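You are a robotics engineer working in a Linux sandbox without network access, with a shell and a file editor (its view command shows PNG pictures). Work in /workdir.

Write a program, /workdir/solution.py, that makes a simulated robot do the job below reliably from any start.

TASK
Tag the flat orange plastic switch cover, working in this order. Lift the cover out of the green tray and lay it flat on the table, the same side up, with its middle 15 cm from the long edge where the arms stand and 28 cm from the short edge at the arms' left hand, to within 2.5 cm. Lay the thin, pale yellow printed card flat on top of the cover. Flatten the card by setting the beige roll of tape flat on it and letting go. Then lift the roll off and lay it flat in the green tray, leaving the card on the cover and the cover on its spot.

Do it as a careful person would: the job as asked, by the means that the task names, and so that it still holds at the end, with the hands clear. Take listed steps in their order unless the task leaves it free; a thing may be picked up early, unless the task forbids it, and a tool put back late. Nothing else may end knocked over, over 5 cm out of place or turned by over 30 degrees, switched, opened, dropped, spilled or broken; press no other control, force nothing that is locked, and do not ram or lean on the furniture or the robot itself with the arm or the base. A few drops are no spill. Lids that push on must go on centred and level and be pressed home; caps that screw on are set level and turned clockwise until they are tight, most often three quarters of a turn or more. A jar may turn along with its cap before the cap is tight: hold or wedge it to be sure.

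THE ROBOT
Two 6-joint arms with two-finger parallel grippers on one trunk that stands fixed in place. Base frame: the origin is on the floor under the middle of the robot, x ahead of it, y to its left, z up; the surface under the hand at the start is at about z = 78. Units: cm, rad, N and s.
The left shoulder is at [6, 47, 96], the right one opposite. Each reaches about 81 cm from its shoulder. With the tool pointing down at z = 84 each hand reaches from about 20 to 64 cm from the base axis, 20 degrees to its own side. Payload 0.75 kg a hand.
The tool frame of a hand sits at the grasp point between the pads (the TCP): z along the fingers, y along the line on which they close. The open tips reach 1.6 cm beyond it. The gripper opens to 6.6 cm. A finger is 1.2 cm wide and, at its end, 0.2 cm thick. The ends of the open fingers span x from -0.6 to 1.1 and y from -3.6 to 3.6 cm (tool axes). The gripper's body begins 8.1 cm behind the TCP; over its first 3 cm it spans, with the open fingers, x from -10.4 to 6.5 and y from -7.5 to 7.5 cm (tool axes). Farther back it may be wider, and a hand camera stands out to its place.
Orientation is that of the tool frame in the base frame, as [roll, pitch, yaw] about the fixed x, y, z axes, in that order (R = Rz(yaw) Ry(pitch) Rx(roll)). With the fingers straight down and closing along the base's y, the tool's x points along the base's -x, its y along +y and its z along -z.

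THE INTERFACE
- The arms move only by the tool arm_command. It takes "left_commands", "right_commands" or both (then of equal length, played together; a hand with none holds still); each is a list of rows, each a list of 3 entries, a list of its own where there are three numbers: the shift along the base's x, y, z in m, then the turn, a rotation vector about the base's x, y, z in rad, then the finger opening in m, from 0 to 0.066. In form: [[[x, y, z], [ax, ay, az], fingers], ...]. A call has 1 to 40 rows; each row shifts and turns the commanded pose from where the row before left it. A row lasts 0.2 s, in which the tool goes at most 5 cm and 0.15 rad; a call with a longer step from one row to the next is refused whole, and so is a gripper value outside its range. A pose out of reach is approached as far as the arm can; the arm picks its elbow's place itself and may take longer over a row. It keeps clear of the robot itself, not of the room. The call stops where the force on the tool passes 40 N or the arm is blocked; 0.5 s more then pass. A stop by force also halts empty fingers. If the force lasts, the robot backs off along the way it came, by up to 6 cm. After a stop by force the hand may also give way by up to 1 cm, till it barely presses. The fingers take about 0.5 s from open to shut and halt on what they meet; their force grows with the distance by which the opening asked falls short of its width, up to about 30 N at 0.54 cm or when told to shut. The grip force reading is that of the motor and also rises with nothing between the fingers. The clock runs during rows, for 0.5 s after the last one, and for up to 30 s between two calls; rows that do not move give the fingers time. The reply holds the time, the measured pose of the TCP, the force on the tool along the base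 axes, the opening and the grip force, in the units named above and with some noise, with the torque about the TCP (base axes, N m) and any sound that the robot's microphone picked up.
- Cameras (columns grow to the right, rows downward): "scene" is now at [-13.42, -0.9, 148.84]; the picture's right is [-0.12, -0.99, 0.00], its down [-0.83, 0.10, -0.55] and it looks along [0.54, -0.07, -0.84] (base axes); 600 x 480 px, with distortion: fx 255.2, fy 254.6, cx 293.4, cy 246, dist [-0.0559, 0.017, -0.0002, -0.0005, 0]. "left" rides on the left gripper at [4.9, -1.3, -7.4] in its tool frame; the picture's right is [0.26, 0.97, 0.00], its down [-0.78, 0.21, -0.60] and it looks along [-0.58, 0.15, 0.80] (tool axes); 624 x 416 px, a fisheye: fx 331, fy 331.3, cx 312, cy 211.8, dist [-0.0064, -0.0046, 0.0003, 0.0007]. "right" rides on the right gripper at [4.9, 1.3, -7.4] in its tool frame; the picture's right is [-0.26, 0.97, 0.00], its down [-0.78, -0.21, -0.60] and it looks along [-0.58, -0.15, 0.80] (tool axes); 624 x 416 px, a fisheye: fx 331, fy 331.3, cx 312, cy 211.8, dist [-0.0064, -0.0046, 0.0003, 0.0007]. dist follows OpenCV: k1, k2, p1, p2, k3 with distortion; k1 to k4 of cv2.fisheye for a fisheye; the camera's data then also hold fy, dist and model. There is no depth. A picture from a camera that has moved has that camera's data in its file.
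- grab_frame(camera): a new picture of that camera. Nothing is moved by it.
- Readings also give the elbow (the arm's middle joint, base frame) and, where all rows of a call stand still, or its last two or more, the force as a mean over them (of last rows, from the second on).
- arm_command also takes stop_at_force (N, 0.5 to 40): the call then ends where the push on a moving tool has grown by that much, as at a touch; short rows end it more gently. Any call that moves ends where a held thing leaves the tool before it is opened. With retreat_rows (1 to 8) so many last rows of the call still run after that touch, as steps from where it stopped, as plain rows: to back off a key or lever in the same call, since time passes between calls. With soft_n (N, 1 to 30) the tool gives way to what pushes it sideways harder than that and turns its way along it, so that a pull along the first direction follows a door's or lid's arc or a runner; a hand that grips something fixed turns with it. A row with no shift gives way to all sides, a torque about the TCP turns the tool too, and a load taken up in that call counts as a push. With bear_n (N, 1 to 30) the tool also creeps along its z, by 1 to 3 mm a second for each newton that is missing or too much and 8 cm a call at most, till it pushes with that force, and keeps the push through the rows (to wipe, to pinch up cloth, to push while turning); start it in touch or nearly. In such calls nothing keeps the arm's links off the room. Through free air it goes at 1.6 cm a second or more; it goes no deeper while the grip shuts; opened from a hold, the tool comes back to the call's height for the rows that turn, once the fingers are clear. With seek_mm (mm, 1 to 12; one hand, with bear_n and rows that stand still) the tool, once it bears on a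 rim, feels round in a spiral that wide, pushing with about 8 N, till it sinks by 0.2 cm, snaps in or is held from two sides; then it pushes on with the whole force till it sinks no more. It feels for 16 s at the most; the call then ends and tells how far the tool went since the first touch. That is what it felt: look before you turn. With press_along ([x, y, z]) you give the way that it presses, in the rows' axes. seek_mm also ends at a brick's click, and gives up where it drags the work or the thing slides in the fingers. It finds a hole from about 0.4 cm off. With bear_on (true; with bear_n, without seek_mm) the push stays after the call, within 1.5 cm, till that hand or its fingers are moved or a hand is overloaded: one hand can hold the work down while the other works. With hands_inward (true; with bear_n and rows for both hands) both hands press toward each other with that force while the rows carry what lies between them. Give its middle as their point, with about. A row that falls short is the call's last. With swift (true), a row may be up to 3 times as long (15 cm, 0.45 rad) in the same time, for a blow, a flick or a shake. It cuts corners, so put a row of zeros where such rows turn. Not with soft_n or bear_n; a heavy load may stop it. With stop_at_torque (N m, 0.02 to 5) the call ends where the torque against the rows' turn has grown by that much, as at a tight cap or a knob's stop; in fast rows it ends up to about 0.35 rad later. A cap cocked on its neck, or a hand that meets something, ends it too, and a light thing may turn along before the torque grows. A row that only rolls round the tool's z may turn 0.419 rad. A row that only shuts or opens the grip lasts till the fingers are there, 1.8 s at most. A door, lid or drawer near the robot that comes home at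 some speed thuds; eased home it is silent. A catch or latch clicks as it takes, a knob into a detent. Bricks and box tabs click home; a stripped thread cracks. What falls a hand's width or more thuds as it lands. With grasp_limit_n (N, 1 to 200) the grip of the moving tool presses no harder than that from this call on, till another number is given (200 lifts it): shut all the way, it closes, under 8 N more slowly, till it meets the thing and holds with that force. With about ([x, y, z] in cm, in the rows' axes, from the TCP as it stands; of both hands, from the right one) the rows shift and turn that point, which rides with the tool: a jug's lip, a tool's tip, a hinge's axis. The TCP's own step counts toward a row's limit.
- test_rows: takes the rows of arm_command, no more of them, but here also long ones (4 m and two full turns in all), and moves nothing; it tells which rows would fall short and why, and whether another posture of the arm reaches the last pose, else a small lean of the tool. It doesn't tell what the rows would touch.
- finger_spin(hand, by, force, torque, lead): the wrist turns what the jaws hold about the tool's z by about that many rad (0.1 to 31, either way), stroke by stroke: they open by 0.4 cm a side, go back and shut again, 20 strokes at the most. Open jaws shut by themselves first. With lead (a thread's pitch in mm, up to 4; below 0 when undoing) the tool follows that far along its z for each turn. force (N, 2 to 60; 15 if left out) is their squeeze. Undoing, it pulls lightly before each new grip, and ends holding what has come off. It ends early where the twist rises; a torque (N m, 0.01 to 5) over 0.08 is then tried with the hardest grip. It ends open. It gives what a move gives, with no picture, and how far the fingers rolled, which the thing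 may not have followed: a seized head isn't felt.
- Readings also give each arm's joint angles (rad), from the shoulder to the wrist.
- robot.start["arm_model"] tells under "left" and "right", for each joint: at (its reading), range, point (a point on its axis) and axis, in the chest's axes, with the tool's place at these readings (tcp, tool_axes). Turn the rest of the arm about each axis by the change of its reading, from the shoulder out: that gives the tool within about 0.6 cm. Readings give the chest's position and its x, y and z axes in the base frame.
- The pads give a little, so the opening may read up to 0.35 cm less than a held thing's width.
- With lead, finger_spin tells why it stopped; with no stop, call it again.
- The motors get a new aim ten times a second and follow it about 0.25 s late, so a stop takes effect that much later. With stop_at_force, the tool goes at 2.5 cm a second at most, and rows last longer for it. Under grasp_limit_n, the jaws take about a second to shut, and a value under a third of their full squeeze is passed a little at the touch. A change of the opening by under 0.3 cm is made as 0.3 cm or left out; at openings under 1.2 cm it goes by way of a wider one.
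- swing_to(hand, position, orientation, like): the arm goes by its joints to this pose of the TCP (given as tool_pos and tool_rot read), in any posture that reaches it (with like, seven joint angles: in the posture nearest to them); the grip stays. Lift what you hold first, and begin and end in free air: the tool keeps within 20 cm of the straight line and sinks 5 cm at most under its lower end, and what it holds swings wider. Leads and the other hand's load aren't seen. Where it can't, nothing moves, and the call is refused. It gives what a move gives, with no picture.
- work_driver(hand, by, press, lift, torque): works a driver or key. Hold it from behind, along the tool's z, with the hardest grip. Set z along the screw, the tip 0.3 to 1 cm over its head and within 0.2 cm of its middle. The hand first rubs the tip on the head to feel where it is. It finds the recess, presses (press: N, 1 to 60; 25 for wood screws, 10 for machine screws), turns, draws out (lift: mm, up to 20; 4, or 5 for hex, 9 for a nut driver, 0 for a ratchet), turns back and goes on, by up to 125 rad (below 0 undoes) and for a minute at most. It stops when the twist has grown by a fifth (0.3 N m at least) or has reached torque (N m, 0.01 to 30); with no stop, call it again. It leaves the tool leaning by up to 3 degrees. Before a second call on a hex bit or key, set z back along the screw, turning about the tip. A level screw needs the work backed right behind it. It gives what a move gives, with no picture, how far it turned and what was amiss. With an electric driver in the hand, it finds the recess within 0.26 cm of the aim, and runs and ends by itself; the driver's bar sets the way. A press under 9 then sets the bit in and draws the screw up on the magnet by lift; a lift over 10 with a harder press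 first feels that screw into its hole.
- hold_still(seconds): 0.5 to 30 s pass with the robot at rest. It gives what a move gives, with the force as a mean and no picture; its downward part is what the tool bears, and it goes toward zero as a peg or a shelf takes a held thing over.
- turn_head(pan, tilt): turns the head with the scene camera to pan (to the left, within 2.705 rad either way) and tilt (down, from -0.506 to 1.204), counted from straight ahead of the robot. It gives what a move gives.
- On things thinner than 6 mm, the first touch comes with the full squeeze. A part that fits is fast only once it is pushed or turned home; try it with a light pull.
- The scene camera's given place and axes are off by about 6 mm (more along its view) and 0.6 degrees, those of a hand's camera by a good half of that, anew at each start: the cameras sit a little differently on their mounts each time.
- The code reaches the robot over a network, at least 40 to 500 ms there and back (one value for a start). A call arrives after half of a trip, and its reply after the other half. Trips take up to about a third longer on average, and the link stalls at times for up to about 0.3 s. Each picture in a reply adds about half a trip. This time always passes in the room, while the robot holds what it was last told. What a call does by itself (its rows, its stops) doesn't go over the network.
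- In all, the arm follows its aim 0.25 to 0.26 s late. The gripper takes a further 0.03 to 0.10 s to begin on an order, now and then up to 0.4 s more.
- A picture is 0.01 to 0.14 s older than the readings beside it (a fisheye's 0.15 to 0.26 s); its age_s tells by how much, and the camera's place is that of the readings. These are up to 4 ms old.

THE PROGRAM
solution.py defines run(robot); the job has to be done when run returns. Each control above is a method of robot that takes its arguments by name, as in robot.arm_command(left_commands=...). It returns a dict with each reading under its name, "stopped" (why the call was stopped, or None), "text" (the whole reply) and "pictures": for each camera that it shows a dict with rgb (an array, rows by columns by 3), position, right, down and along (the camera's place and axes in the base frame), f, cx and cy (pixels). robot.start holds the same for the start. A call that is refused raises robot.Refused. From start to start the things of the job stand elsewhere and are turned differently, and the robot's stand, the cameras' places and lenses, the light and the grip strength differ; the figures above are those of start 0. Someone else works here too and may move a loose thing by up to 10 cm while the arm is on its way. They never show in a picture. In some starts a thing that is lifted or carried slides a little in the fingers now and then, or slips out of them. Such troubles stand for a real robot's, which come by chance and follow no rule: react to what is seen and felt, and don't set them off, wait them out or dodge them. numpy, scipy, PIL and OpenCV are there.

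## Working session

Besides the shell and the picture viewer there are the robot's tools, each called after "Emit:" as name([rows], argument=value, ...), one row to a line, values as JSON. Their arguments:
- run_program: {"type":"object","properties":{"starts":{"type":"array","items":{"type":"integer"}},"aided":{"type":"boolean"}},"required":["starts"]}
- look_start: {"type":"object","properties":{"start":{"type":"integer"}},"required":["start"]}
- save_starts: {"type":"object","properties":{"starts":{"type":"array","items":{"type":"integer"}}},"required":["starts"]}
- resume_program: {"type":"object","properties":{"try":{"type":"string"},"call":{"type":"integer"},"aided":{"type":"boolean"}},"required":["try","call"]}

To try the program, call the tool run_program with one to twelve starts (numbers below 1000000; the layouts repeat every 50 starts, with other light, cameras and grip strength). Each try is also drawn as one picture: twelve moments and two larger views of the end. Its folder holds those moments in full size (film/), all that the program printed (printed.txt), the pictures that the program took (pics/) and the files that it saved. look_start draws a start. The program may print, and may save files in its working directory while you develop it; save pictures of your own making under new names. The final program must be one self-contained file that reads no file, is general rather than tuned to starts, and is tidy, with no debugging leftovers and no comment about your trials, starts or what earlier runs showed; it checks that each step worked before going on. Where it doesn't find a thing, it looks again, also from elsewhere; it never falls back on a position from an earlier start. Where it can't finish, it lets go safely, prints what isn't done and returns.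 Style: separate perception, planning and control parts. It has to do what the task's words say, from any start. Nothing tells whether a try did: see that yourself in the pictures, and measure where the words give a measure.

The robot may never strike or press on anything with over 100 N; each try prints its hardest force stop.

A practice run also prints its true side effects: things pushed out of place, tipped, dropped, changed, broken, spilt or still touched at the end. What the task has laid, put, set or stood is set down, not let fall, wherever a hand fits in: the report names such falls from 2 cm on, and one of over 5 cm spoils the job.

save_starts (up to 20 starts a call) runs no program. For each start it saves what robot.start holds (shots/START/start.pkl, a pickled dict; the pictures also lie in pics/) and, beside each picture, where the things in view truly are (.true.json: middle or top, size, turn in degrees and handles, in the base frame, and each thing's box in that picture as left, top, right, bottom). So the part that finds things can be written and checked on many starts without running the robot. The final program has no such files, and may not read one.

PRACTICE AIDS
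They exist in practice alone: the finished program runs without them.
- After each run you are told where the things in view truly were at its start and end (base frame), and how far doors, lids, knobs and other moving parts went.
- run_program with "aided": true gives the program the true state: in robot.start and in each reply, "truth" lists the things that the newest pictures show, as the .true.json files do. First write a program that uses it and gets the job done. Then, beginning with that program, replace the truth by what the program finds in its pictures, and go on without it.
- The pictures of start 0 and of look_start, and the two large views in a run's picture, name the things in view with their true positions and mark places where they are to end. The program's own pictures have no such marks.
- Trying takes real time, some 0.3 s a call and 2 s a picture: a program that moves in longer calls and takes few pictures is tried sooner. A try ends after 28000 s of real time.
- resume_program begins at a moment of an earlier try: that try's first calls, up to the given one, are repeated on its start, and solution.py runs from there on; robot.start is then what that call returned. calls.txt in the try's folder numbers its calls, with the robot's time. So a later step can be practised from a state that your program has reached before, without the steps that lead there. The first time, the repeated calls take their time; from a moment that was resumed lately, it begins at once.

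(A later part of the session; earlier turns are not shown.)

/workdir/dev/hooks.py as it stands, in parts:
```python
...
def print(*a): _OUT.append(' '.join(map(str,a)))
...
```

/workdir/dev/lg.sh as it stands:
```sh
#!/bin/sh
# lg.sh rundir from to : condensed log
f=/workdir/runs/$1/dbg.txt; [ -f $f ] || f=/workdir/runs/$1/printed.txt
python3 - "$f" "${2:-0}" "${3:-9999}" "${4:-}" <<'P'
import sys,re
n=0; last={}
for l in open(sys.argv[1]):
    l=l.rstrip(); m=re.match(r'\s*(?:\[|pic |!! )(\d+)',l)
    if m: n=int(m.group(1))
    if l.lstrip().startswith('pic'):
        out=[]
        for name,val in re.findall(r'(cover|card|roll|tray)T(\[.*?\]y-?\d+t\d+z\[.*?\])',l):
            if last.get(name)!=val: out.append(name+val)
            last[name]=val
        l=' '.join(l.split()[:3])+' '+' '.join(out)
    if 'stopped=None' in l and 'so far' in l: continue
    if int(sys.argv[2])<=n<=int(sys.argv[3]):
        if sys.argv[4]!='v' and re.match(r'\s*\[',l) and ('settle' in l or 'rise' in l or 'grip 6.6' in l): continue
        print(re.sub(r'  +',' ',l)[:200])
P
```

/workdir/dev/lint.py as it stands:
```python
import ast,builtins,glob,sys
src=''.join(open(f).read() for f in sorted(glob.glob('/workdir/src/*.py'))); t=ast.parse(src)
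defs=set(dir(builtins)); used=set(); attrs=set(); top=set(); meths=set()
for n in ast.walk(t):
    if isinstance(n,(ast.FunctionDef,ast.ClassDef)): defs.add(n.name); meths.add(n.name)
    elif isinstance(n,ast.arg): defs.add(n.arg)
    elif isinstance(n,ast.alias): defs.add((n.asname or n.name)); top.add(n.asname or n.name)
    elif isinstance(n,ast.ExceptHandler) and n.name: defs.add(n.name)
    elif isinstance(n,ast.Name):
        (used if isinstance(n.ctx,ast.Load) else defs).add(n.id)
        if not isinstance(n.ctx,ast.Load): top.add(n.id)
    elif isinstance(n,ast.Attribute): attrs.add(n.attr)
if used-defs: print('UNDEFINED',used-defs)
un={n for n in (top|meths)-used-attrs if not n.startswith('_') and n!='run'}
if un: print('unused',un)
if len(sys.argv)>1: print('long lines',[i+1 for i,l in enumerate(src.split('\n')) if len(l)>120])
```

Emit:
run_program(starts=[18,20,21,22,23,24,25,26,27,28,29], aided=true)

```text
start 18: the program ran to its end; ended at 321 s after 161 calls; force stops 0; side effects: none; picture: runs/026_start18/film.png
truly, at the start (base frame, cm): blank switch cover middle [55.5, -30.0, 79.7], turned 0.0 degrees; moulder table top [55.0, -25.0, 78.0], turned 0.0 degrees; head route card middle [70.1, 19.7, 78.0], turned 30.0 degrees; tape roll middle [54.4, 18.2, 80.4], turned 53.0 degrees; moulder good tray top [55.5, -30.0, 78.8], turned 0.0 degrees; moulder good tray middle [55.5, -30.0, 81.0], turned 0.0 degrees
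truly, at the end (base frame, cm): blank switch cover middle [50.2, -2.5, 78.9], turned 59.0 degrees; moulder table top [55.0, -25.0, 78.0], turned 0.0 degrees; head route card middle [50.2, -3.4, 79.8], turned 68.0 degrees; tape roll middle [55.8, -29.8, 81.2], turned 76.0 degrees; moulder good tray top [55.5, -30.0, 78.8], turned 0.0 degrees; measuring jug middle [58.5, -55.0, 85.2], turned 90.0 degrees; moulder good tray middle [55.5, -30.0, 81.0], turned 0.0 degrees
Setback: the right hand doesn't see the cover where it was | Done.

start 20: the program ran to its end; ended at 269 s after 129 calls; force stops 0; side effects: none; picture: runs/026_start20/film.png
truly, at the start (base frame, cm): blank switch cover middle [45.0, -35.3, 79.7], turned 0.0 degrees; moulder table top [50.0, -25.0, 78.0], turned 0.0 degrees; head route card middle [60.6, 16.1, 78.0], turned 66.0 degrees; tape roll middle [37.8, 9.7, 80.4], turned -31.0 degrees; moulder good tray top [45.0, -35.3, 78.8], turned 0.0 degrees; moulder good tray middle [45.0, -35.3, 81.0], turned 0.0 degrees
truly, at the end (base frame, cm): blank switch cover middle [44.8, -2.9, 78.9], turned -75.0 degrees; moulder table top [50.0, -25.0, 78.0], turned 0.0 degrees; head route card middle [44.7, -2.8, 79.8], turned 113.0 degrees; tape roll middle [44.6, -35.2, 81.2], turned -36.0 degrees; moulder good tray top [45.0, -35.3, 78.8], turned 0.0 degrees; measuring jug middle [48.0, -60.3, 85.2], turned 90.0 degrees; moulder good tray middle [45.0, -35.3, 81.0], turned 0.0 degrees
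Done.

start 21: the program ran to its end; ended at 263 s after 164 calls; force stops 0; side effects: none; picture: runs/026_start21/film.png
truly, at the start (base frame, cm): blank switch cover middle [49.4, -30.0, 79.7], turned 0.0 degrees; moulder table top [50.0, -25.0, 78.0], turned 0.0 degrees; head route card middle [64.0, 18.6, 78.0], turned -73.0 degrees; tape roll middle [43.3, 15.1, 80.4], turned -157.0 degrees; moulder good tray top [49.4, -30.0, 78.8], turned 0.0 degrees; moulder good tray middle [49.4, -30.0, 81.0], turned 0.0 degrees; measuring jug middle [52.4, -55.0, 85.2], turned 90.0 degrees
truly, at the end (base frame, cm): blank switch cover middle [44.7, -2.6, 78.9], turned 0.0 degrees; moulder table top [50.0, -25.0, 78.0], turned 0.0 degrees; head route card middle [44.4, -2.3, 79.8], turned 2.0 degrees; tape roll middle [49.7, -30.6, 81.2], turned -167.0 degrees; moulder good tray top [49.4, -30.0, 78.8], turned 0.0 degrees; measuring jug middle [52.4, -55.0, 85.2], turned 90.0 degrees; moulder good tray middle [49.4, -30.0, 81.0], turned 0.0 degrees
Setback: the right hand doesn't see the cover where it was | Done.

start 22: the program ran to its end; ended at 269 s after 149 calls; force stops 0; side effects: none; picture: runs/026_start22/film.png
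truly, at the start (base frame, cm): blank switch cover middle [53.7, -25.0, 79.7], turned 0.0 degrees; moulder table top [55.0, -20.0, 78.0], turned 0.0 degrees; head route card middle [68.1, 24.3, 78.0], turned -76.0 degrees; tape roll middle [42.6, 16.1, 80.4], turned -44.0 degrees; moulder good tray top [53.7, -25.0, 78.8], turned 0.0 degrees; moulder good tray middle [53.7, -25.0, 81.0], turned 0.0 degrees; measuring jug middle [56.7, -50.0, 85.2], turned 90.0 degrees
truly, at the end (base frame, cm): blank switch cover middle [50.1, 2.3, 78.9], turned 31.0 degrees; moulder table top [55.0, -20.0, 78.0], turned 0.0 degrees; head route card middle [49.5, 2.2, 79.8], turned 13.0 degrees; tape roll middle [53.3, -24.5, 81.2], turned -40.0 degrees; moulder good tray top [53.7, -25.0, 78.8], turned 0.0 degrees; measuring jug middle [56.7, -50.0, 85.2], turned 90.0 degrees; moulder good tray middle [53.7, -25.0, 81.0], turned 0.0 degrees
Setback: the left hand doesn't see the card where it was | Setback: the left hand doesn't see the card where it was | Done.

start 23: the program ran to its end; ended at 237 s after 129 calls; force stops 0; side effects: none; picture: runs/026_start23/film.png
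truly, at the start (base frame, cm): blank switch cover middle [58.3, -25.0, 79.7], turned 0.0 degrees; moulder table top [55.0, -20.0, 78.0], turned 0.0 degrees; head route card middle [65.3, 19.0, 78.0], turned 118.0 degrees; tape roll middle [40.5, 17.2, 80.4], turned 96.0 degrees; moulder good tray top [58.3, -25.0, 78.8], turned 0.0 degrees; moulder good tray middle [58.3, -25.0, 81.0], turned 0.0 degrees; measuring jug middle [61.3, -50.0, 85.2], turned 90.0 degrees
truly, at the end (base frame, cm): blank switch cover middle [49.7, 1.9, 78.9], turned 33.0 degrees; moulder table top [55.0, -20.0, 78.0], turned 0.0 degrees; head route card middle [50.6, 1.2, 79.8], turned 171.0 degrees; tape roll middle [59.1, -25.0, 81.2], turned 89.0 degrees; moulder good tray top [58.3, -25.0, 78.8], turned 0.0 degrees; measuring jug middle [61.3, -50.0, 85.2], turned 90.0 degrees
Done.

start 24: the program ran to its end; ended at 295 s after 163 calls; force stops 0; side effects: none; picture: runs/026_start24/film.png
truly, at the start (base frame, cm): blank switch cover middle [52.2, -30.0, 79.7], turned 0.0 degrees; moulder table top [50.0, -25.0, 78.0], turned 0.0 degrees; head route card middle [52.2, 9.2, 78.0], turned 5.0 degrees; tape roll middle [35.9, 7.3, 80.4], turned -87.0 degrees; moulder good tray top [52.2, -30.0, 78.8], turned 0.0 degrees; moulder good tray middle [52.2, -30.0, 81.0], turned 0.0 degrees
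truly, at the end (base frame, cm): blank switch cover middle [45.3, -3.3, 78.9], turned -123.0 degrees; moulder table top [50.0, -25.0, 78.0], turned 0.0 degrees; head route card middle [43.8, -3.6, 79.8], turned 76.0 degrees; tape roll middle [52.0, -30.0, 81.2], turned -102.0 degrees; moulder good tray top [52.2, -30.0, 78.8], turned 0.0 degrees; measuring jug middle [55.2, -55.0, 85.2], turned 90.0 degrees; moulder good tray middle [52.2, -30.0, 81.0], turned 0.0 degrees
Setback: the right hand doesn't see the cover where it was | Done.

start 25: the program ran to its end; ended at 335 s after 189 calls; force stops 0; side effects: none; picture: runs/026_start25/film.png
truly, at the start (base frame, cm): blank switch cover middle [50.0, -19.7, 79.7], turned 0.0 degrees; moulder table top [55.0, -10.0, 78.0], turned 0.0 degrees; head route card middle [70.9, 26.8, 78.0], turned 70.0 degrees; tape roll middle [43.8, 25.1, 80.4], turned -81.0 degrees; moulder good tray top [50.0, -19.7, 78.8], turned 0.0 degrees; moulder good tray middle [50.0, -19.7, 81.0], turned 0.0 degrees; measuring jug middle [53.0, -44.6, 85.2], turned 90.0 degrees
truly, at the end (base frame, cm): blank switch cover middle [49.9, 12.4, 78.9], turned 119.0 degrees; moulder table top [55.0, -10.0, 78.0], turned 0.0 degrees; head route card middle [51.2, 13.0, 79.8], turned 141.0 degrees; tape roll middle [50.5, -19.4, 81.2], turned -63.0 degrees; moulder good tray top [50.0, -19.7, 78.8], turned 0.0 degrees; measuring jug middle [53.0, -44.6, 85.2], turned 90.0 degrees
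Setback: the left hand doesn't see the card where it was | Done.

start 26: the program ran to its end; ended at 269 s after 153 calls; force stops 0; side effects: none; picture: runs/026_start26/film.png
truly, at the start (base frame, cm): blank switch cover middle [50.5, -30.0, 79.7], turned 0.0 degrees; moulder table top [50.0, -25.0, 78.0], turned 0.0 degrees; head route card middle [65.0, 17.2, 78.0], turned -95.0 degrees; tape roll middle [52.4, 8.6, 80.4], turned 77.0 degrees; moulder good tray top [50.5, -30.0, 78.8], turned 0.0 degrees; moulder good tray middle [50.5, -30.0, 81.0], turned 0.0 degrees
truly, at the end (base frame, cm): blank switch cover middle [44.2, -2.6, 78.9], turned 0.0 degrees; moulder table top [50.0, -25.0, 78.0], turned 0.0 degrees; head route card middle [44.6, -2.1, 79.8], turned -18.0 degrees; tape roll middle [50.2, -30.8, 81.2], turned 79.0 degrees; moulder good tray top [50.5, -30.0, 78.8], turned 0.0 degrees; measuring jug middle [53.5, -55.0, 85.2], turned 90.0 degrees; moulder good tray middle [50.5, -30.0, 81.0], turned 0.0 degrees
Setback: the right hand doesn't see the cover where it was | Done.

start 27: the program ran to its end; ended at 304 s after 171 calls; force stops 0; side effects: none; picture: runs/026_start27/film.png
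truly, at the start (base frame, cm): blank switch cover middle [50.0, -35.0, 79.7], turned 0.0 degrees; moulder table top [55.0, -25.0, 78.0], turned 0.0 degrees; head route card middle [60.2, 12.6, 78.0], turned 135.0 degrees; tape roll middle [41.0, 8.4, 80.4], turned -11.0 degrees; moulder good tray top [50.0, -35.0, 78.8], turned 0.0 degrees; moulder good tray middle [50.0, -35.0, 81.0], turned 0.0 degrees
truly, at the end (base frame, cm): blank switch cover middle [49.9, -2.3, 78.9], turned 45.0 degrees; moulder table top [55.0, -25.0, 78.0], turned 0.0 degrees; head route card middle [50.3, -2.1, 79.8], turned -159.0 degrees; tape roll middle [49.9, -34.7, 81.2], turned 21.0 degrees; moulder good tray top [50.0, -35.0, 78.8], turned 0.0 degrees; measuring jug middle [53.0, -59.9, 85.2], turned 90.0 degrees; moulder good tray middle [50.0, -35.0, 81.0], turned 0.0 degrees
Setback: the right hand doesn't see the cover where it was | Setback: the cover isn't under the right hand's fingers | Done.

start 28: the program ran to its end; ended at 687 s after 373 calls; force stops 0; side effects: none; picture: runs/026_start28/film.png
truly, at the start (base frame, cm): blank switch cover middle [50.6, -30.0, 79.7], turned 0.0 degrees; moulder table top [50.0, -25.0, 78.0], turned 0.0 degrees; head route card middle [64.7, 16.7, 78.0], turned -152.0 degrees; tape roll middle [39.4, 10.1, 80.4], turned -153.0 degrees; moulder good tray top [50.6, -30.0, 78.8], turned 0.0 degrees; moulder good tray middle [50.6, -30.0, 81.0], turned 0.0 degrees
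truly, at the end (base frame, cm): blank switch cover middle [44.4, -2.5, 78.9], turned 89.0 degrees; moulder table top [50.0, -25.0, 78.0], turned 0.0 degrees; head route card middle [44.8, -3.3, 79.8], turned -83.0 degrees; tape roll middle [50.3, -30.5, 81.2], turned 178.0 degrees; moulder good tray top [50.6, -30.0, 78.8], turned 0.0 degrees; measuring jug middle [53.6, -55.0, 85.2], turned 90.0 degrees; moulder good tray middle [50.6, -30.0, 81.0], turned 0.0 degrees
Setback: the right hand doesn't see the cover where it was | Setback: the left arm was stopped: stopped in row 5 (left hand): the h | Setback: the right arm was stopped: stopped in row 7 (right hand): the | Done.

start 29: the program ran to its end; ended at 299 s after 151 calls; force stops 0; side effects: none; picture: runs/026_start29/film.png
truly, at the start (base frame, cm): blank switch cover middle [42.0, -30.0, 79.7], turned 0.0 degrees; moulder table top [50.0, -25.0, 78.0], turned 0.0 degrees; head route card middle [56.1, 19.5, 78.0], turned 178.0 degrees; tape roll middle [35.3, 13.5, 80.4], turned 156.0 degrees; moulder good tray top [42.0, -30.0, 78.8], turned 0.0 degrees; moulder good tray middle [42.0, -30.0, 81.0], turned 0.0 degrees
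truly, at the end (base frame, cm): blank switch cover middle [44.5, -2.7, 78.9], turned 46.0 degrees; moulder table top [50.0, -25.0, 78.0], turned 0.0 degrees; head route card middle [44.6, -2.6, 79.8], turned -139.0 degrees; tape roll middle [42.3, -30.0, 81.2], turned 130.0 degrees; moulder good tray top [42.0, -30.0, 78.8], turned 0.0 degrees; measuring jug middle [45.0, -55.0, 85.2], turned 90.0 degrees; moulder good tray middle [42.0, -30.0, 81.0], turned 0.0 degrees
Done.
```

```bash
cd /workdir; cat > dev/chk.py <<'P'
# per run: steps, and the true stack when the roll was first seen resting on the card
import sys,glob,re,numpy as np
for d in sorted(sum([glob.glob('/workdir/runs/'+a) for a in sys.argv[1:]],[])):
    T={};steps=[];stack='';last=''
    for l in open(d+'/dbg.txt'):
        for n,c,t in re.findall(r'(cover|card|roll)T\[(.*?)\]y-?\d+t(\d+)',l): T[n]=(np.array(eval(c)),int(t))
        if l.startswith('STEP') and not l.startswith(('STEP nudge','STEP pull')):
            w=l.split(); k={'laying the cover':'C','laying the card':'K','flattening the card':'R','laying the roll':'T','centring the card':'n','getting the cover':'b','taking the roll':'x'}.get(' '.join(w[1:4]),'.'); steps.append(k)
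            if k=='T' and not stack and T: stack=f"roll-card{(T['roll'][0]-T['card'][0]).round(1)} t{T['roll'][1]} card-cover{(T['card'][0]-T['cover'][0]).round(1)} t{T['card'][1]}"
        if l.startswith('Setback'): steps.append('!')
        if l.startswith('LAY'): last=' '.join(l.split()[1:4])
    print(d.split('/')[-1],''.join(steps),stack,last)
P
python3 dev/chk.py '023*' '026*'; dev/lg.sh 026_start28 40 400 | grep "STEP\|Setback\|LEG\|SURVEY\|!!" | cut -c1-175 | sed 's/corner.*tray[^c]*//' | head -60
```

```text
023_start12 CKKRT. roll-card[-0.2 -0.3  2.4] t0 card-cover[0.5 0.  0.9] t0 az-7 dip27-38 r9.8
023_start13 C!C!C!C!C!CCKKKRT. roll-card[0.5 0.6 2.4] t0 card-cover[-1.  -0.7  0.9] t0 az-7 dip22-32 r10.0
023_start14 CKKRT. roll-card[ 0.5 -0.1  2.4] t0 card-cover[-0.6 -0.1  0.9] t0 az-7 dip22-32 r13.9
023_start15 C!CCKKRT. roll-card[ 0.7 -0.1  2.4] t0 card-cover[-1.2  0.3  0.9] t0 az-15 dip22-32 r12.8
023_start16 CKKRT. roll-card[-0.2 -0.3  2.4] t0 card-cover[ 1.  -0.1  0.9] t0 az7 dip27-38 r7.1
023_start17 CKKRT. roll-card[-0.3 -0.6  2.4] t0 card-cover[0.5 0.4 0.9] t0 az7 dip22-32 r12.7
023_start18 CK!KKK!K!K!K!K!K!K!K!  
023_start19 CK!KKnRT. roll-card[-0.1  0.3  2.4] t0 card-cover[ 0.2 -0.5  0.9] t0 az-7 dip22-38 r12.2
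026_start18 C!CCKKRT. roll-card[0.3 0.3 2.4] t0 card-cover[ 0.  -0.9  0.9] t0 az0 dip27-38 r7.5
026_start20 CKKRT. roll-card[-0.3 -0.1  2.4] t0 card-cover[0.  0.1 0.9] t0 az0 dip27-32 r10.6
026_start21 C!CCKKRT. roll-card[ 0.2 -0.5  2.4] t0 card-cover[-0.3  0.4  0.9] t0 az0 dip22-32 r12.8
026_start22 CK!K!KKRT. roll-card[ 0.4 -0.2  2.4] t0 card-cover[-0.6 -0.1  0.9] t0 az15 dip22-32 r12.8
026_start23 CKKRT. roll-card[-0.3  0.2  2.4] t0 card-cover[ 0.9 -0.7  0.9] t0 az0 dip22-38 r12.3
026_start24 C!CCKKRT. roll-card[0.9 0.  2.4] t0 card-cover[-1.4 -0.3  0.9] t0 az7 dip27-38 r9.2
026_start25 CCKK!KRTT. roll-card[-0.5 -0.2  2.4] t0 card-cover[1.2 0.6 0.9] t0 az0 dip22-32 r12.3
026_start26 C!CCKKRT. roll-card[ 0.2 -0.3  2.4] t0 card-cover[0.4 0.4 0.9] t0 az0 dip22-32 r13.1
026_start27 C!C!CCKKRT. roll-card[-0.2 -0.2  2.4] t0 card-cover[0.4 0.2 0.9] t0 az7 dip22-32 r12.9
026_start28 C!CCKKR!RT!xKCCCKRT. roll-card[0.  0.2 2.4] t0 card-cover[ 0.2 -0.8  0.9] t0 az7 dip27-38 r8.0
026_start29 CKCKRT. roll-card[ 0.1 -0.1  2.4] t0 card-cover[0.1 0.  0.9] t0 az-15 dip27-38 r10.5
SURVEY cover[ 15.77 -27.03 0. ]y46 card[35.63 -8.5 0. ]y28 roll[ 9.84 -15.28 0. ]y-2
STEP laying the card on the cover
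SURVEY cover[ 15.68 -27.04 0. ]y46 card[35.51 -2.44 0. ]y28 roll[ 9.74 -15.28 0. ]y-2
STEP laying the card on the cover
SURVEY cover[ 16.18 -27.45 0. ]y47 card[ 16.29 -28.24 1.8 ]y-90 roll[ 9.85 -15.28 0. ]y-2
STEP flattening the card with the roll
LEG roll left tilt20lo [40.17 9.76 78. ]y-93 -> [46.41 -2.88 79.8 ]y-90
 !! 117 arm_command stopped=stopped in row 5 (left hand): the held thing left the tool; the commanded pose is now the measured one [('stopped in row 5 (left hand)', 'the held 
Setback: the left arm was stopped: stopped in row 5 (left hand): the held thing left the tool; the commanded pose is now the measured one
SURVEY cover[ 15.78 -27.16 0. ]y48 card[ 16.02 -28.12 1.8 ]y-88 roll[ 8.99 -15.5 0. ]y-4
STEP flattening the card with the roll
LEG roll left tilt20lo [39.44 9.44 78. ]y-4 -> [46.24 -2.76 79.8 ]y-15
SURVEY cover[ 15.79 -27.21 0. ]y47 card[ 16.02 -28.12 1.8 ]y-88 roll[ 15.73 -28.01 1.8 ]y0
STEP laying the roll in the tray
LEG roll right tilt10lo [46.01 -3.04 79.8 ]y104 -> [ 50.87 -30.93 78.8 ]y105
 !! 159 arm_command stopped=stopped in row 7 (right hand): the held thing left the tool; the commanded pose is now the measured one [('stopped in row 7 (right hand)', 'the hel
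Setback: the right arm was stopped: stopped in row 7 (right hand): the held thing left the tool; the commanded pose is now the measured one
SURVEY cover[ 15.89 -27.04 0. ]y47 card[ 22.94 -28.37 0. ]y66 roll[ 13.92 -33.36 1.8 ]y6
STEP taking the roll out of the way
LEG roll left tilt35lo [44.21 -8.46 79.8 ]y-70 -> [64.52 17.72 78. ]y-60
LEG roll left tilt35lo [44.21 -8.46 79.8 ]y-70 -> [64.52 17.72 78. ]y-60
LEG roll left tilt42lo [44.07 -6.99 79.37]y-40t14.4 -> [64.52 17.72 78. ]y-45
SURVEY cover[ 15.99 -25.53 0. ]y37 card[ 21.69 -29.21 1.18]y58t11.6 roll[34.38 -6.85 0. ]y-1
STEP laying the card flat on the cover
STEP pull 0.2 ('right', array([0., 0., 0.]), array([-3.34, 2.21, 0. ]), array([ 0.25, 0.28, -0.93]))
SURVEY cover[ 12.52 -23.3 0. ]y34 card[ 21.62 -29.04 0. ]y57 roll[34.46 -6.81 0. ]y-0
STEP laying the cover on its spot
LEG cover None
LEG roll left tilt28lo [64.88 17.91 78. ]y-1 -> [37.42 17.96 78. ]y30
LEG roll left tilt28lo [64.88 17.91 78. ]y-1 -> [37.42 17.96 78. ]y30
SURVEY cover[ 12.52 -23.5 0. ]y34 card[ 21.63 -29.19 0. ]y57 roll[ 6.17 -7.07 0. ]y-1
STEP laying the cover on its spot
LEG cover None
SURVEY cover[ 12.4 -23.42 0. ]y34 card[38.75 -3.37 0. ]y57 roll[ 6.14 -6.95 0. ]y-2
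STEP laying the cover on its spot
LEG cover right tilt20lo [42.78 1.59 78. ]y33 -> [45.34 -3.01 78. ]y90
SURVEY cover[ 14.68 -27.87 0. ]y90 card[38.75 -3.36 0. ]y57 roll[ 6.14 -6.95 0. ]y-2
STEP laying the card on the cover
SURVEY cover[ 15.04 -28.14 0. ]y89 card[ 15.04 -28.11 1.8 ]y-73 roll[ 6.17 -7.07 0. ]y-2
STEP flattening the card with the roll
LEG roll left tilt20lo [36.66 18.11 78. ]y-107 -> [45.26 -3.06 79.8 ]y-90
SURVEY cover[ 15.04 -28.14 0. ]y89 card[ 15.04 -28.11 1.8 ]y-73 roll[ 14.54 -28.77 1.8 ]y-0
STEP laying the roll in the tray
LEG roll right tilt10lo [44.87 -3.88 79.8 ]y104 -> [ 50.87 -30.93 78.8 ]y105
SURVEY cover[ 15.16 -28.15 0. ]y85 card[ 15.11 -28.75 1.8 ]y-84 roll[ 20.9 -56.66 0.8 ]y-4
STEP None
```

```bash
cd /workdir; for r in 22 27 25; do grep -B7 "Setback" runs/026_start$r/dbg.txt | grep -v "^  \[" | sed 's/rollT.*//; s/t0z\[[^]]*\]//g' | cut -c1-170; echo; done
```

```text
PINCH None
DRAG 10.1 (array([-11.78,   2.54,   0.  ]), np.float64(34.0))
   pic 36 left coverT[50.0, 2.3, 78.9]y31 cardT[68.1, 24.3, 78.0]y-76 
  locate card exp [69.78 25.97 78.  ]y-75 -> None nofit
  locate card exp [69.78 25.97 78.  ]y-75 -> None vis0.81 m1.00 odd0.5
Setback: the left hand doesn't see the card where it was
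--
PINCH None
DRAG 10.2 (array([-11.78,   2.51,   0.  ]), np.float64(34.0))
   pic 43 left coverT[50.0, 2.3, 78.9]y31 cardT[68.1, 24.3, 78.0]y-76 
  locate card exp [69.77 25.97 78.  ]y-75 -> None nofit
  locate card exp [69.77 25.97 78.  ]y-75 -> None vis0.88 m0.99 odd0.3
Setback: the left hand doesn't see the card where it was

   pic 8 scene coverT[50.0, -35.0, 79.7]y0 cardT[60.2, 12.6, 78.0]y135 
  inspect cover rel None nofit
   pic 11 right coverT[44.7, -39.4, 79.7]y-2 cardT[60.2, 12.6, 78.0]y135 
  locate cover exp [ 49.8  -35.73  78.8 ]y-2 -> None nofit
  locate cover exp [ 49.8  -35.73  78.8 ]y-2 -> None nofit
Setback: the right hand doesn't see the cover where it was
--
   pic 19 scene coverT[44.7, -39.4, 79.7]y-2 cardT[60.2, 12.6, 78.0]y135 
  inspect cover rel [-0.06  0.04 -0.  ][ 0.   0.  -0.3] vis0.51 m0.98 odd0.0
   pic 24 right coverT[44.8, -39.4, 79.7]y-2 cardT[60.2, 12.6, 78.0]y135 
  overlap 0.56
Setback: the cover isn't under the right hand's fingers

PINCH az-50 dip8 grip[5.83 3.49 0.  ] cost8.3
DRAG 8.3 (array([-0.16,  0.58,  0.  ]), np.float64(10.0))
   pic 81 left coverT[50.1, 12.3, 78.9]y120 cardT[65.1, 35.9, 78.0]y68 
  locate card exp [64.1  36.19 78.  ]y69 -> None nofit
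  locate card exp [64.1  36.19 78.  ]y69 -> None vis1.00 m0.98 odd1.4
Setback: the left hand doesn't see the card where it was
```

```bash
cd /workdir; ls; ls src dev; wc -l src/*; cat dev/build.sh
```

```text
dev
pics
runs
shots
solution.py
src
start0
dev:
L.py
R.py
base0.py
base1.py
build.sh
chk.py
e1.py
e2.py
e3.py
e4.py
e5.py
ed.py
fr.py
hooks.py
kin0.py
lay.sh
lg.sh
lib0.py
lint.py
mont.py
mp.py
rel.py
sc.py
sim.py
summ.py
sv.py
sv2.py
t1.py
t10.py
t11.py
t12.py
t13.py
t14.py
t15.py
t16.py
t17.py
t18.py
t2.py
t3.py
t4.py
t5.py
t6.py
t7.py
t8.py
t9.py
xarm.py
zoom.py

src:
00_head.py
10_view.py
20_kin.py
25_plan.py
27_card.py
30_arm.py
40_job.py
  226 src/00_head.py
  524 src/10_view.py
   71 src/20_kin.py
  229 src/25_plan.py
  289 src/27_card.py
  199 src/30_arm.py
  414 src/40_job.py
 1952 total
#!/bin/sh
cd /workdir; if [ "$1" = final ]; then cat src/*.py > solution.py; else cat src/*.py dev/hooks.py | sed "s/^#STOP/_STOP='$1'.split()/" > solution.py; fi; python3 -c "import ast;ast.parse(open('solution.py').read())"; wc -l solution.py
python3 dev/lint.py
```

```bash
cd /workdir; cat src/00_head.py src/20_kin.py
```

```text
"""Tag the switch cover: cover onto its spot, card onto the cover, flatten it with the roll, roll into the tray.

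The file has four parts: geometry and the sizes of things, perception, planning, control.
Lengths are in cm and angles in rad, in the robot's base frame, unless a name says otherwise.
"""
from contextlib import suppress
from dataclasses import dataclass
from itertools import product

import cv2
import numpy as np
from scipy.ndimage import gaussian_filter1d, maximum_filter1d
from scipy.optimize import least_squares
from scipy.spatial.transform import Rotation

# ======================================================================================================
# Geometry and the sizes of things
# ======================================================================================================

UP = np.array([0.0, 0.0, 1.0])
TABLE_Z = 78.0
SPOT_FROM_NEAR_EDGE = 15.0
SPOT_FROM_LEFT_EDGE = 28.0
EDGE_ROUNDING = 0.2             # the table's edge lies this far beyond where its top's colour ends
LEANING_TILT = 0.16             # a thing that looks more tilted than this leans on something
FULL_OPENING = 6.6
FINGER_X = (-0.07, 0.97)        # a fingertip's span along the tool's x
TIP = 1.6                       # how far the fingertips reach beyond the TCP


def turn(vector):
    return Rotation.from_rotvec(vector).as_matrix()


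def turn_vector(axes):
    return Rotation.from_matrix(axes).as_rotvec()


def about_z(angle):
    c, s = np.cos(angle), np.sin(angle)
    return np.array([[c, -s, 0.0], [s, c, 0.0], [0.0, 0.0, 1.0]])


def about_y(angle):
    c, s = np.cos(angle), np.sin(angle)
    return np.array([[c, 0.0, s], [0.0, 1.0, 0.0], [-s, 0.0, c]])


def heading(angle):
    return np.array([np.cos(angle), np.sin(angle), 0.0])


def wrap(angle, period=2 * np.pi):
    return (angle + period / 2) % period - period / 2


def unit(vectors):
    return vectors / (np.linalg.norm(vectors, axis=-1, keepdims=True) + 1e-12)


def flat_distance(a, b):
    return float(np.hypot(a[0] - b[0], a[1] - b[1]))


def corner_distance(a, b):
    """Signed distance from a corner, given the signed distances from its two faces."""
    return np.hypot(np.maximum(a, 0.0), np.maximum(b, 0.0)) + np.minimum(np.maximum(a, b), 0.0)


def box_points(*spans):
    return np.array(list(product(*(np.linspace(low, high, 1 + int(np.ceil((high - low) / 2.6))) for low, high in spans))))


@dataclass
class Pose:
    """A position and three axes (the columns of a rotation matrix)."""
    position: np.ndarray
    axes: np.ndarray

    @staticmethod
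    def flat(x, y, z, yaw=0.0):
        return Pose(np.array([x, y, z], float), about_z(yaw))

    def __matmul__(self, other):
        return Pose(self.place(other.position), self.axes @ other.axes)

    def inverse(self):
        return Pose(-self.axes.T @ self.position, self.axes.T)

    def place(self, points):
        return np.asarray(points, float) @ self.axes.T + self.position

    def local(self, points):
        return (np.asarray(points, float) - self.position) @ self.axes

    def shifted(self, shift):
        return Pose(self.position + shift, self.axes)

    def raised(self, height):
        return self.shifted(height * UP)

    def toward(self, other, share):
        swing = turn_vector(other.axes @ self.axes.T)
        return Pose(self.position + share * (other.position - self.position), turn(share * swing) @ self.axes)

    @property
    def yaw(self):
        return float(np.arctan2(self.axes[1, 0] - self.axes[0, 1], self.axes[0, 0] + self.axes[1, 1]))

    @property
    def tilt(self):
        return float(np.arccos(np.clip(self.axes[2, 2], -1.0, 1.0)))

    def levelled(self):
        return Pose.flat(*self.position, self.yaw)

    def levelling(self):
        """The smallest rotation that makes this pose's z axis vertical."""
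        return turn(unit(np.cross(self.axes[:, 2], UP)) * self.tilt)


@dataclass(frozen=True)
class Shape:
    """A box or an upright cylinder, perhaps hollow above a floor; its frame sits in the middle of its underside."""
    name: str
    length: float
    width: float
    height: float
    round: bool = False
    hollow: object = None
    floor: float = 0.0

    def rim(self, z):
        if self.round:
            angles = np.linspace(0.0, 2 * np.pi, 40, endpoint=False)
            flat = np.c_[np.cos(angles), np.sin(angles)] * self.width / 2
        else:
            flat = np.array([[1, 1], [-1, 1], [-1, -1], [1, -1]]) * [self.length / 2, self.width / 2]
        return np.c_[flat, np.full(len(flat), z)]

    @property
    def corners(self):
        return np.vstack([self.rim(0.0), self.rim(self.height)]) if self.height else self.rim(0.0)

    @property
    def skeleton(self):
        """Points spread over the whole shape."""
        if self.round:
            return self.corners
        return box_points((-self.length / 2, self.length / 2), (-self.width / 2, self.width / 2), (0.0, self.height))

    def side_distance(self, points):
        """Signed distance of points (in the shape's frame) from its footprint, seen from above."""
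        flat = np.asarray(points, float)[..., :2]
        if self.round:
            return np.linalg.norm(flat, axis=-1) - self.width / 2
        return corner_distance(*np.moveaxis(np.abs(flat) - [self.length / 2, self.width / 2], -1, 0))

    def distance(self, points):
        """Signed distance of points (in the shape's frame) from its surface."""
        points = np.asarray(points, float)
        solid = corner_distance(self.side_distance(points), np.abs(points[..., 2] - self.height / 2) - self.height / 2)
        return np.maximum(solid, -self.hollow.distance(points - self.floor * UP)) if self.hollow else solid


COVER = Shape("cover", 11.0, 6.0, 1.8)
CARD = Shape("card", 12.7, 7.6, 0.0)
ROLL = Shape("roll", 11.0, 11.0, 4.8, round=True, hollow=Shape("bore", 7.6, 7.6, 40.0, round=True), floor=-10.0)
TRAY = Shape("tray", 26.0, 20.0, 6.0, hollow=Shape("well", 22.0, 16.0, 40.0), floor=0.8)
TABLE = Shape("table", 60.0, 100.0, 4.0)
CLUTTER = Shape("other things", 60.0, 40.0, 17.0)


@dataclass
class Scene:
    """The things' poses and the table's near left corner, whose x runs along the left edge and y off the table."""
    corner: Pose
    poses: dict

    @property
    def table(self):
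        return self.corner @ Pose.flat(TABLE.length / 2, -TABLE.width / 2, -TABLE.height)

    @property
    def spot(self):
        return self.corner.place([SPOT_FROM_NEAR_EDGE, -SPOT_FROM_LEFT_EDGE, 0.0])

    @property
    def clutter(self):
        """The part of the table beyond the tray, which is left to whatever else stands there."""
        tray_end = self.corner.local(self.poses[TRAY].place(TRAY.corners))[:, 1].min()
        return self.corner @ Pose.flat(TABLE.length / 2, tray_end - 4.0 - CLUTTER.width / 2, 0.0)

    def top(self, shape):
        return self.poses[shape].place([0.0, 0.0, shape.height])

    def lies_on(self, shape):
        """What a thing lies flat on; None if it leans."""
        pose = self.poses[shape]
        return None if pose.tilt > LEANING_TILT else self.support(shape, pose.position)[0]

    def overlaps(self, upper, lower):
        """Whether, seen from above, one thing reaches over another."""
        return lower.side_distance(self.poses[lower].local(self.poses[upper].place(upper.skeleton))).min() < -0.3

    def apart(self, one, other):
        return flat_distance(self.poses[one].position, self.poses[other].position)

    def with_pose(self, shape, pose):
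        return Scene(self.corner, {**self.poses, shape: pose})

    def shifted(self, shift):
        return Scene(self.corner.shifted(shift), {shape: pose.shifted(shift) for shape, pose in self.poses.items()})

    def support(self, shape, position):
        """What a thing with its middle at this position would lie on, and at which height."""
        def beside(other):
            return other.side_distance(self.poses[other].local(position)) if other in self.poses else np.inf

        if shape is not TRAY and beside(TRAY) < 0.0:
            return TRAY, TABLE_Z + TRAY.floor
        if shape in (CARD, ROLL) and beside(COVER) < shape.width / 2 - 2.0:
            return COVER, self.poses[COVER].position[2] + COVER.height
        return TABLE, TABLE_Z


# ======================================================================================================
# Planning
# ======================================================================================================

class Kinematics:
    """An arm with a base turn, shoulder, elbow and a three-joint wrist, built from the robot's own model."""

    def __init__(self, start, side):
        model = start["arm_model"][side]
        points = np.array(model["point"], float)
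        self.shoulder = points[1] + start["chest position"]
        self.signs = np.array([1.0, 0, 0, 1, 0, 1]) * (np.sign(model["axis"][0][2]) - 1) + 1
        self.upper = np.linalg.norm(points[3] - points[1])
        self.fore = np.linalg.norm(points[5] - points[3])
        self.hand = np.linalg.norm(model["tcp"] - points[5])
        self.crank = np.arccos((points[3] - points[1])[2] / self.upper) - model["at"][1]
        self.limits = np.delete(np.array(model["range"], float), 2, axis=0)

    def chain(self, joints):
        """Elbow, wrist and tool pose."""
        q = joints * self.signs
        elbow = self.shoulder + self.upper * (about_z(q[0]) @ about_y(q[1] + self.crank))[:, 2]
        forearm = about_z(q[0]) @ about_y(q[1] + q[2])
        wrist = elbow + self.fore * forearm[:, 2]
        axes = forearm @ about_z(q[3]) @ about_y(q[4]) @ about_z(q[5])
        return elbow, wrist, Pose(wrist + self.hand * axes[:, 2], axes)

    def forward(self, joints):
        return self.chain(joints)[2]

    def posture(self, pose, wrist):
        """The joint angles that give a tool pose with the elbow up and the wrist bent down (+1) or up (-1); or None."""
        reach = pose.position - self.hand * pose.axes[:, 2] - self.shoulder
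        distance = np.linalg.norm(reach)
        cosine = (distance ** 2 - self.upper ** 2 - self.fore ** 2) / (2 * self.upper * self.fore)
        if abs(cosine) > 1.0:
            return None
        bend, base = np.arccos(cosine), np.arctan2(reach[1], reach[0])
        lean = np.arccos(reach[2] / distance) - np.arctan2(self.fore * np.sin(bend), self.upper + self.fore * cosine)
        m = wrist * (about_z(base) @ about_y(lean + bend)).T @ pose.axes
        joints = self.signs * [base, lean - self.crank, bend + self.crank, np.arctan2(m[1, 2], m[0, 2]),
                               wrist * np.arccos(np.clip(wrist * m[2, 2], -1, 1)), np.arctan2(m[2, 1], -m[2, 0])]
        return joints if np.all((joints > self.limits[:, 0]) & (joints < self.limits[:, 1])) else None

    def room(self, joints):
        """How far the joints are from their ends, from a stretched elbow and from a straight wrist (weighted rad)."""
        ends = np.minimum(joints - self.limits[:, 0], self.limits[:, 1] - joints) * [1, 1, 1, 0.3, 0.5, 0.3]
        return min(ends.min(), 0.5 * (joints[2] - 0.7), 0.5 * (abs(joints[4]) - 0.2))


def tool_axes(azimuth, tilt, roll=0.0):
    """A tool that points down, leans by tilt with its tips toward azimuth, and is rolled about its own axis.

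    With no roll the fingers close level and the hand's camera is on the lower side.
    """
    return about_z(azimuth) @ about_y(np.pi - tilt) @ about_z(roll)


def at_finger(point, axes, back=0.0):
    """The tool pose that puts the spot between the fingers, so far back from their tips, at a point."""
    return Pose(np.asarray(point, float) - axes @ [np.mean(FINGER_X), 0.0, TIP - back], axes)


def at_height(pose, z):
    return pose.raised(z - pose.position[2])


def viewpoint(axes, point, distance=10.0):
    """The tool pose from which the hand's camera has a good view of a point."""
    return Pose(point - axes @ [-2.5, 0.0, distance], axes)
```

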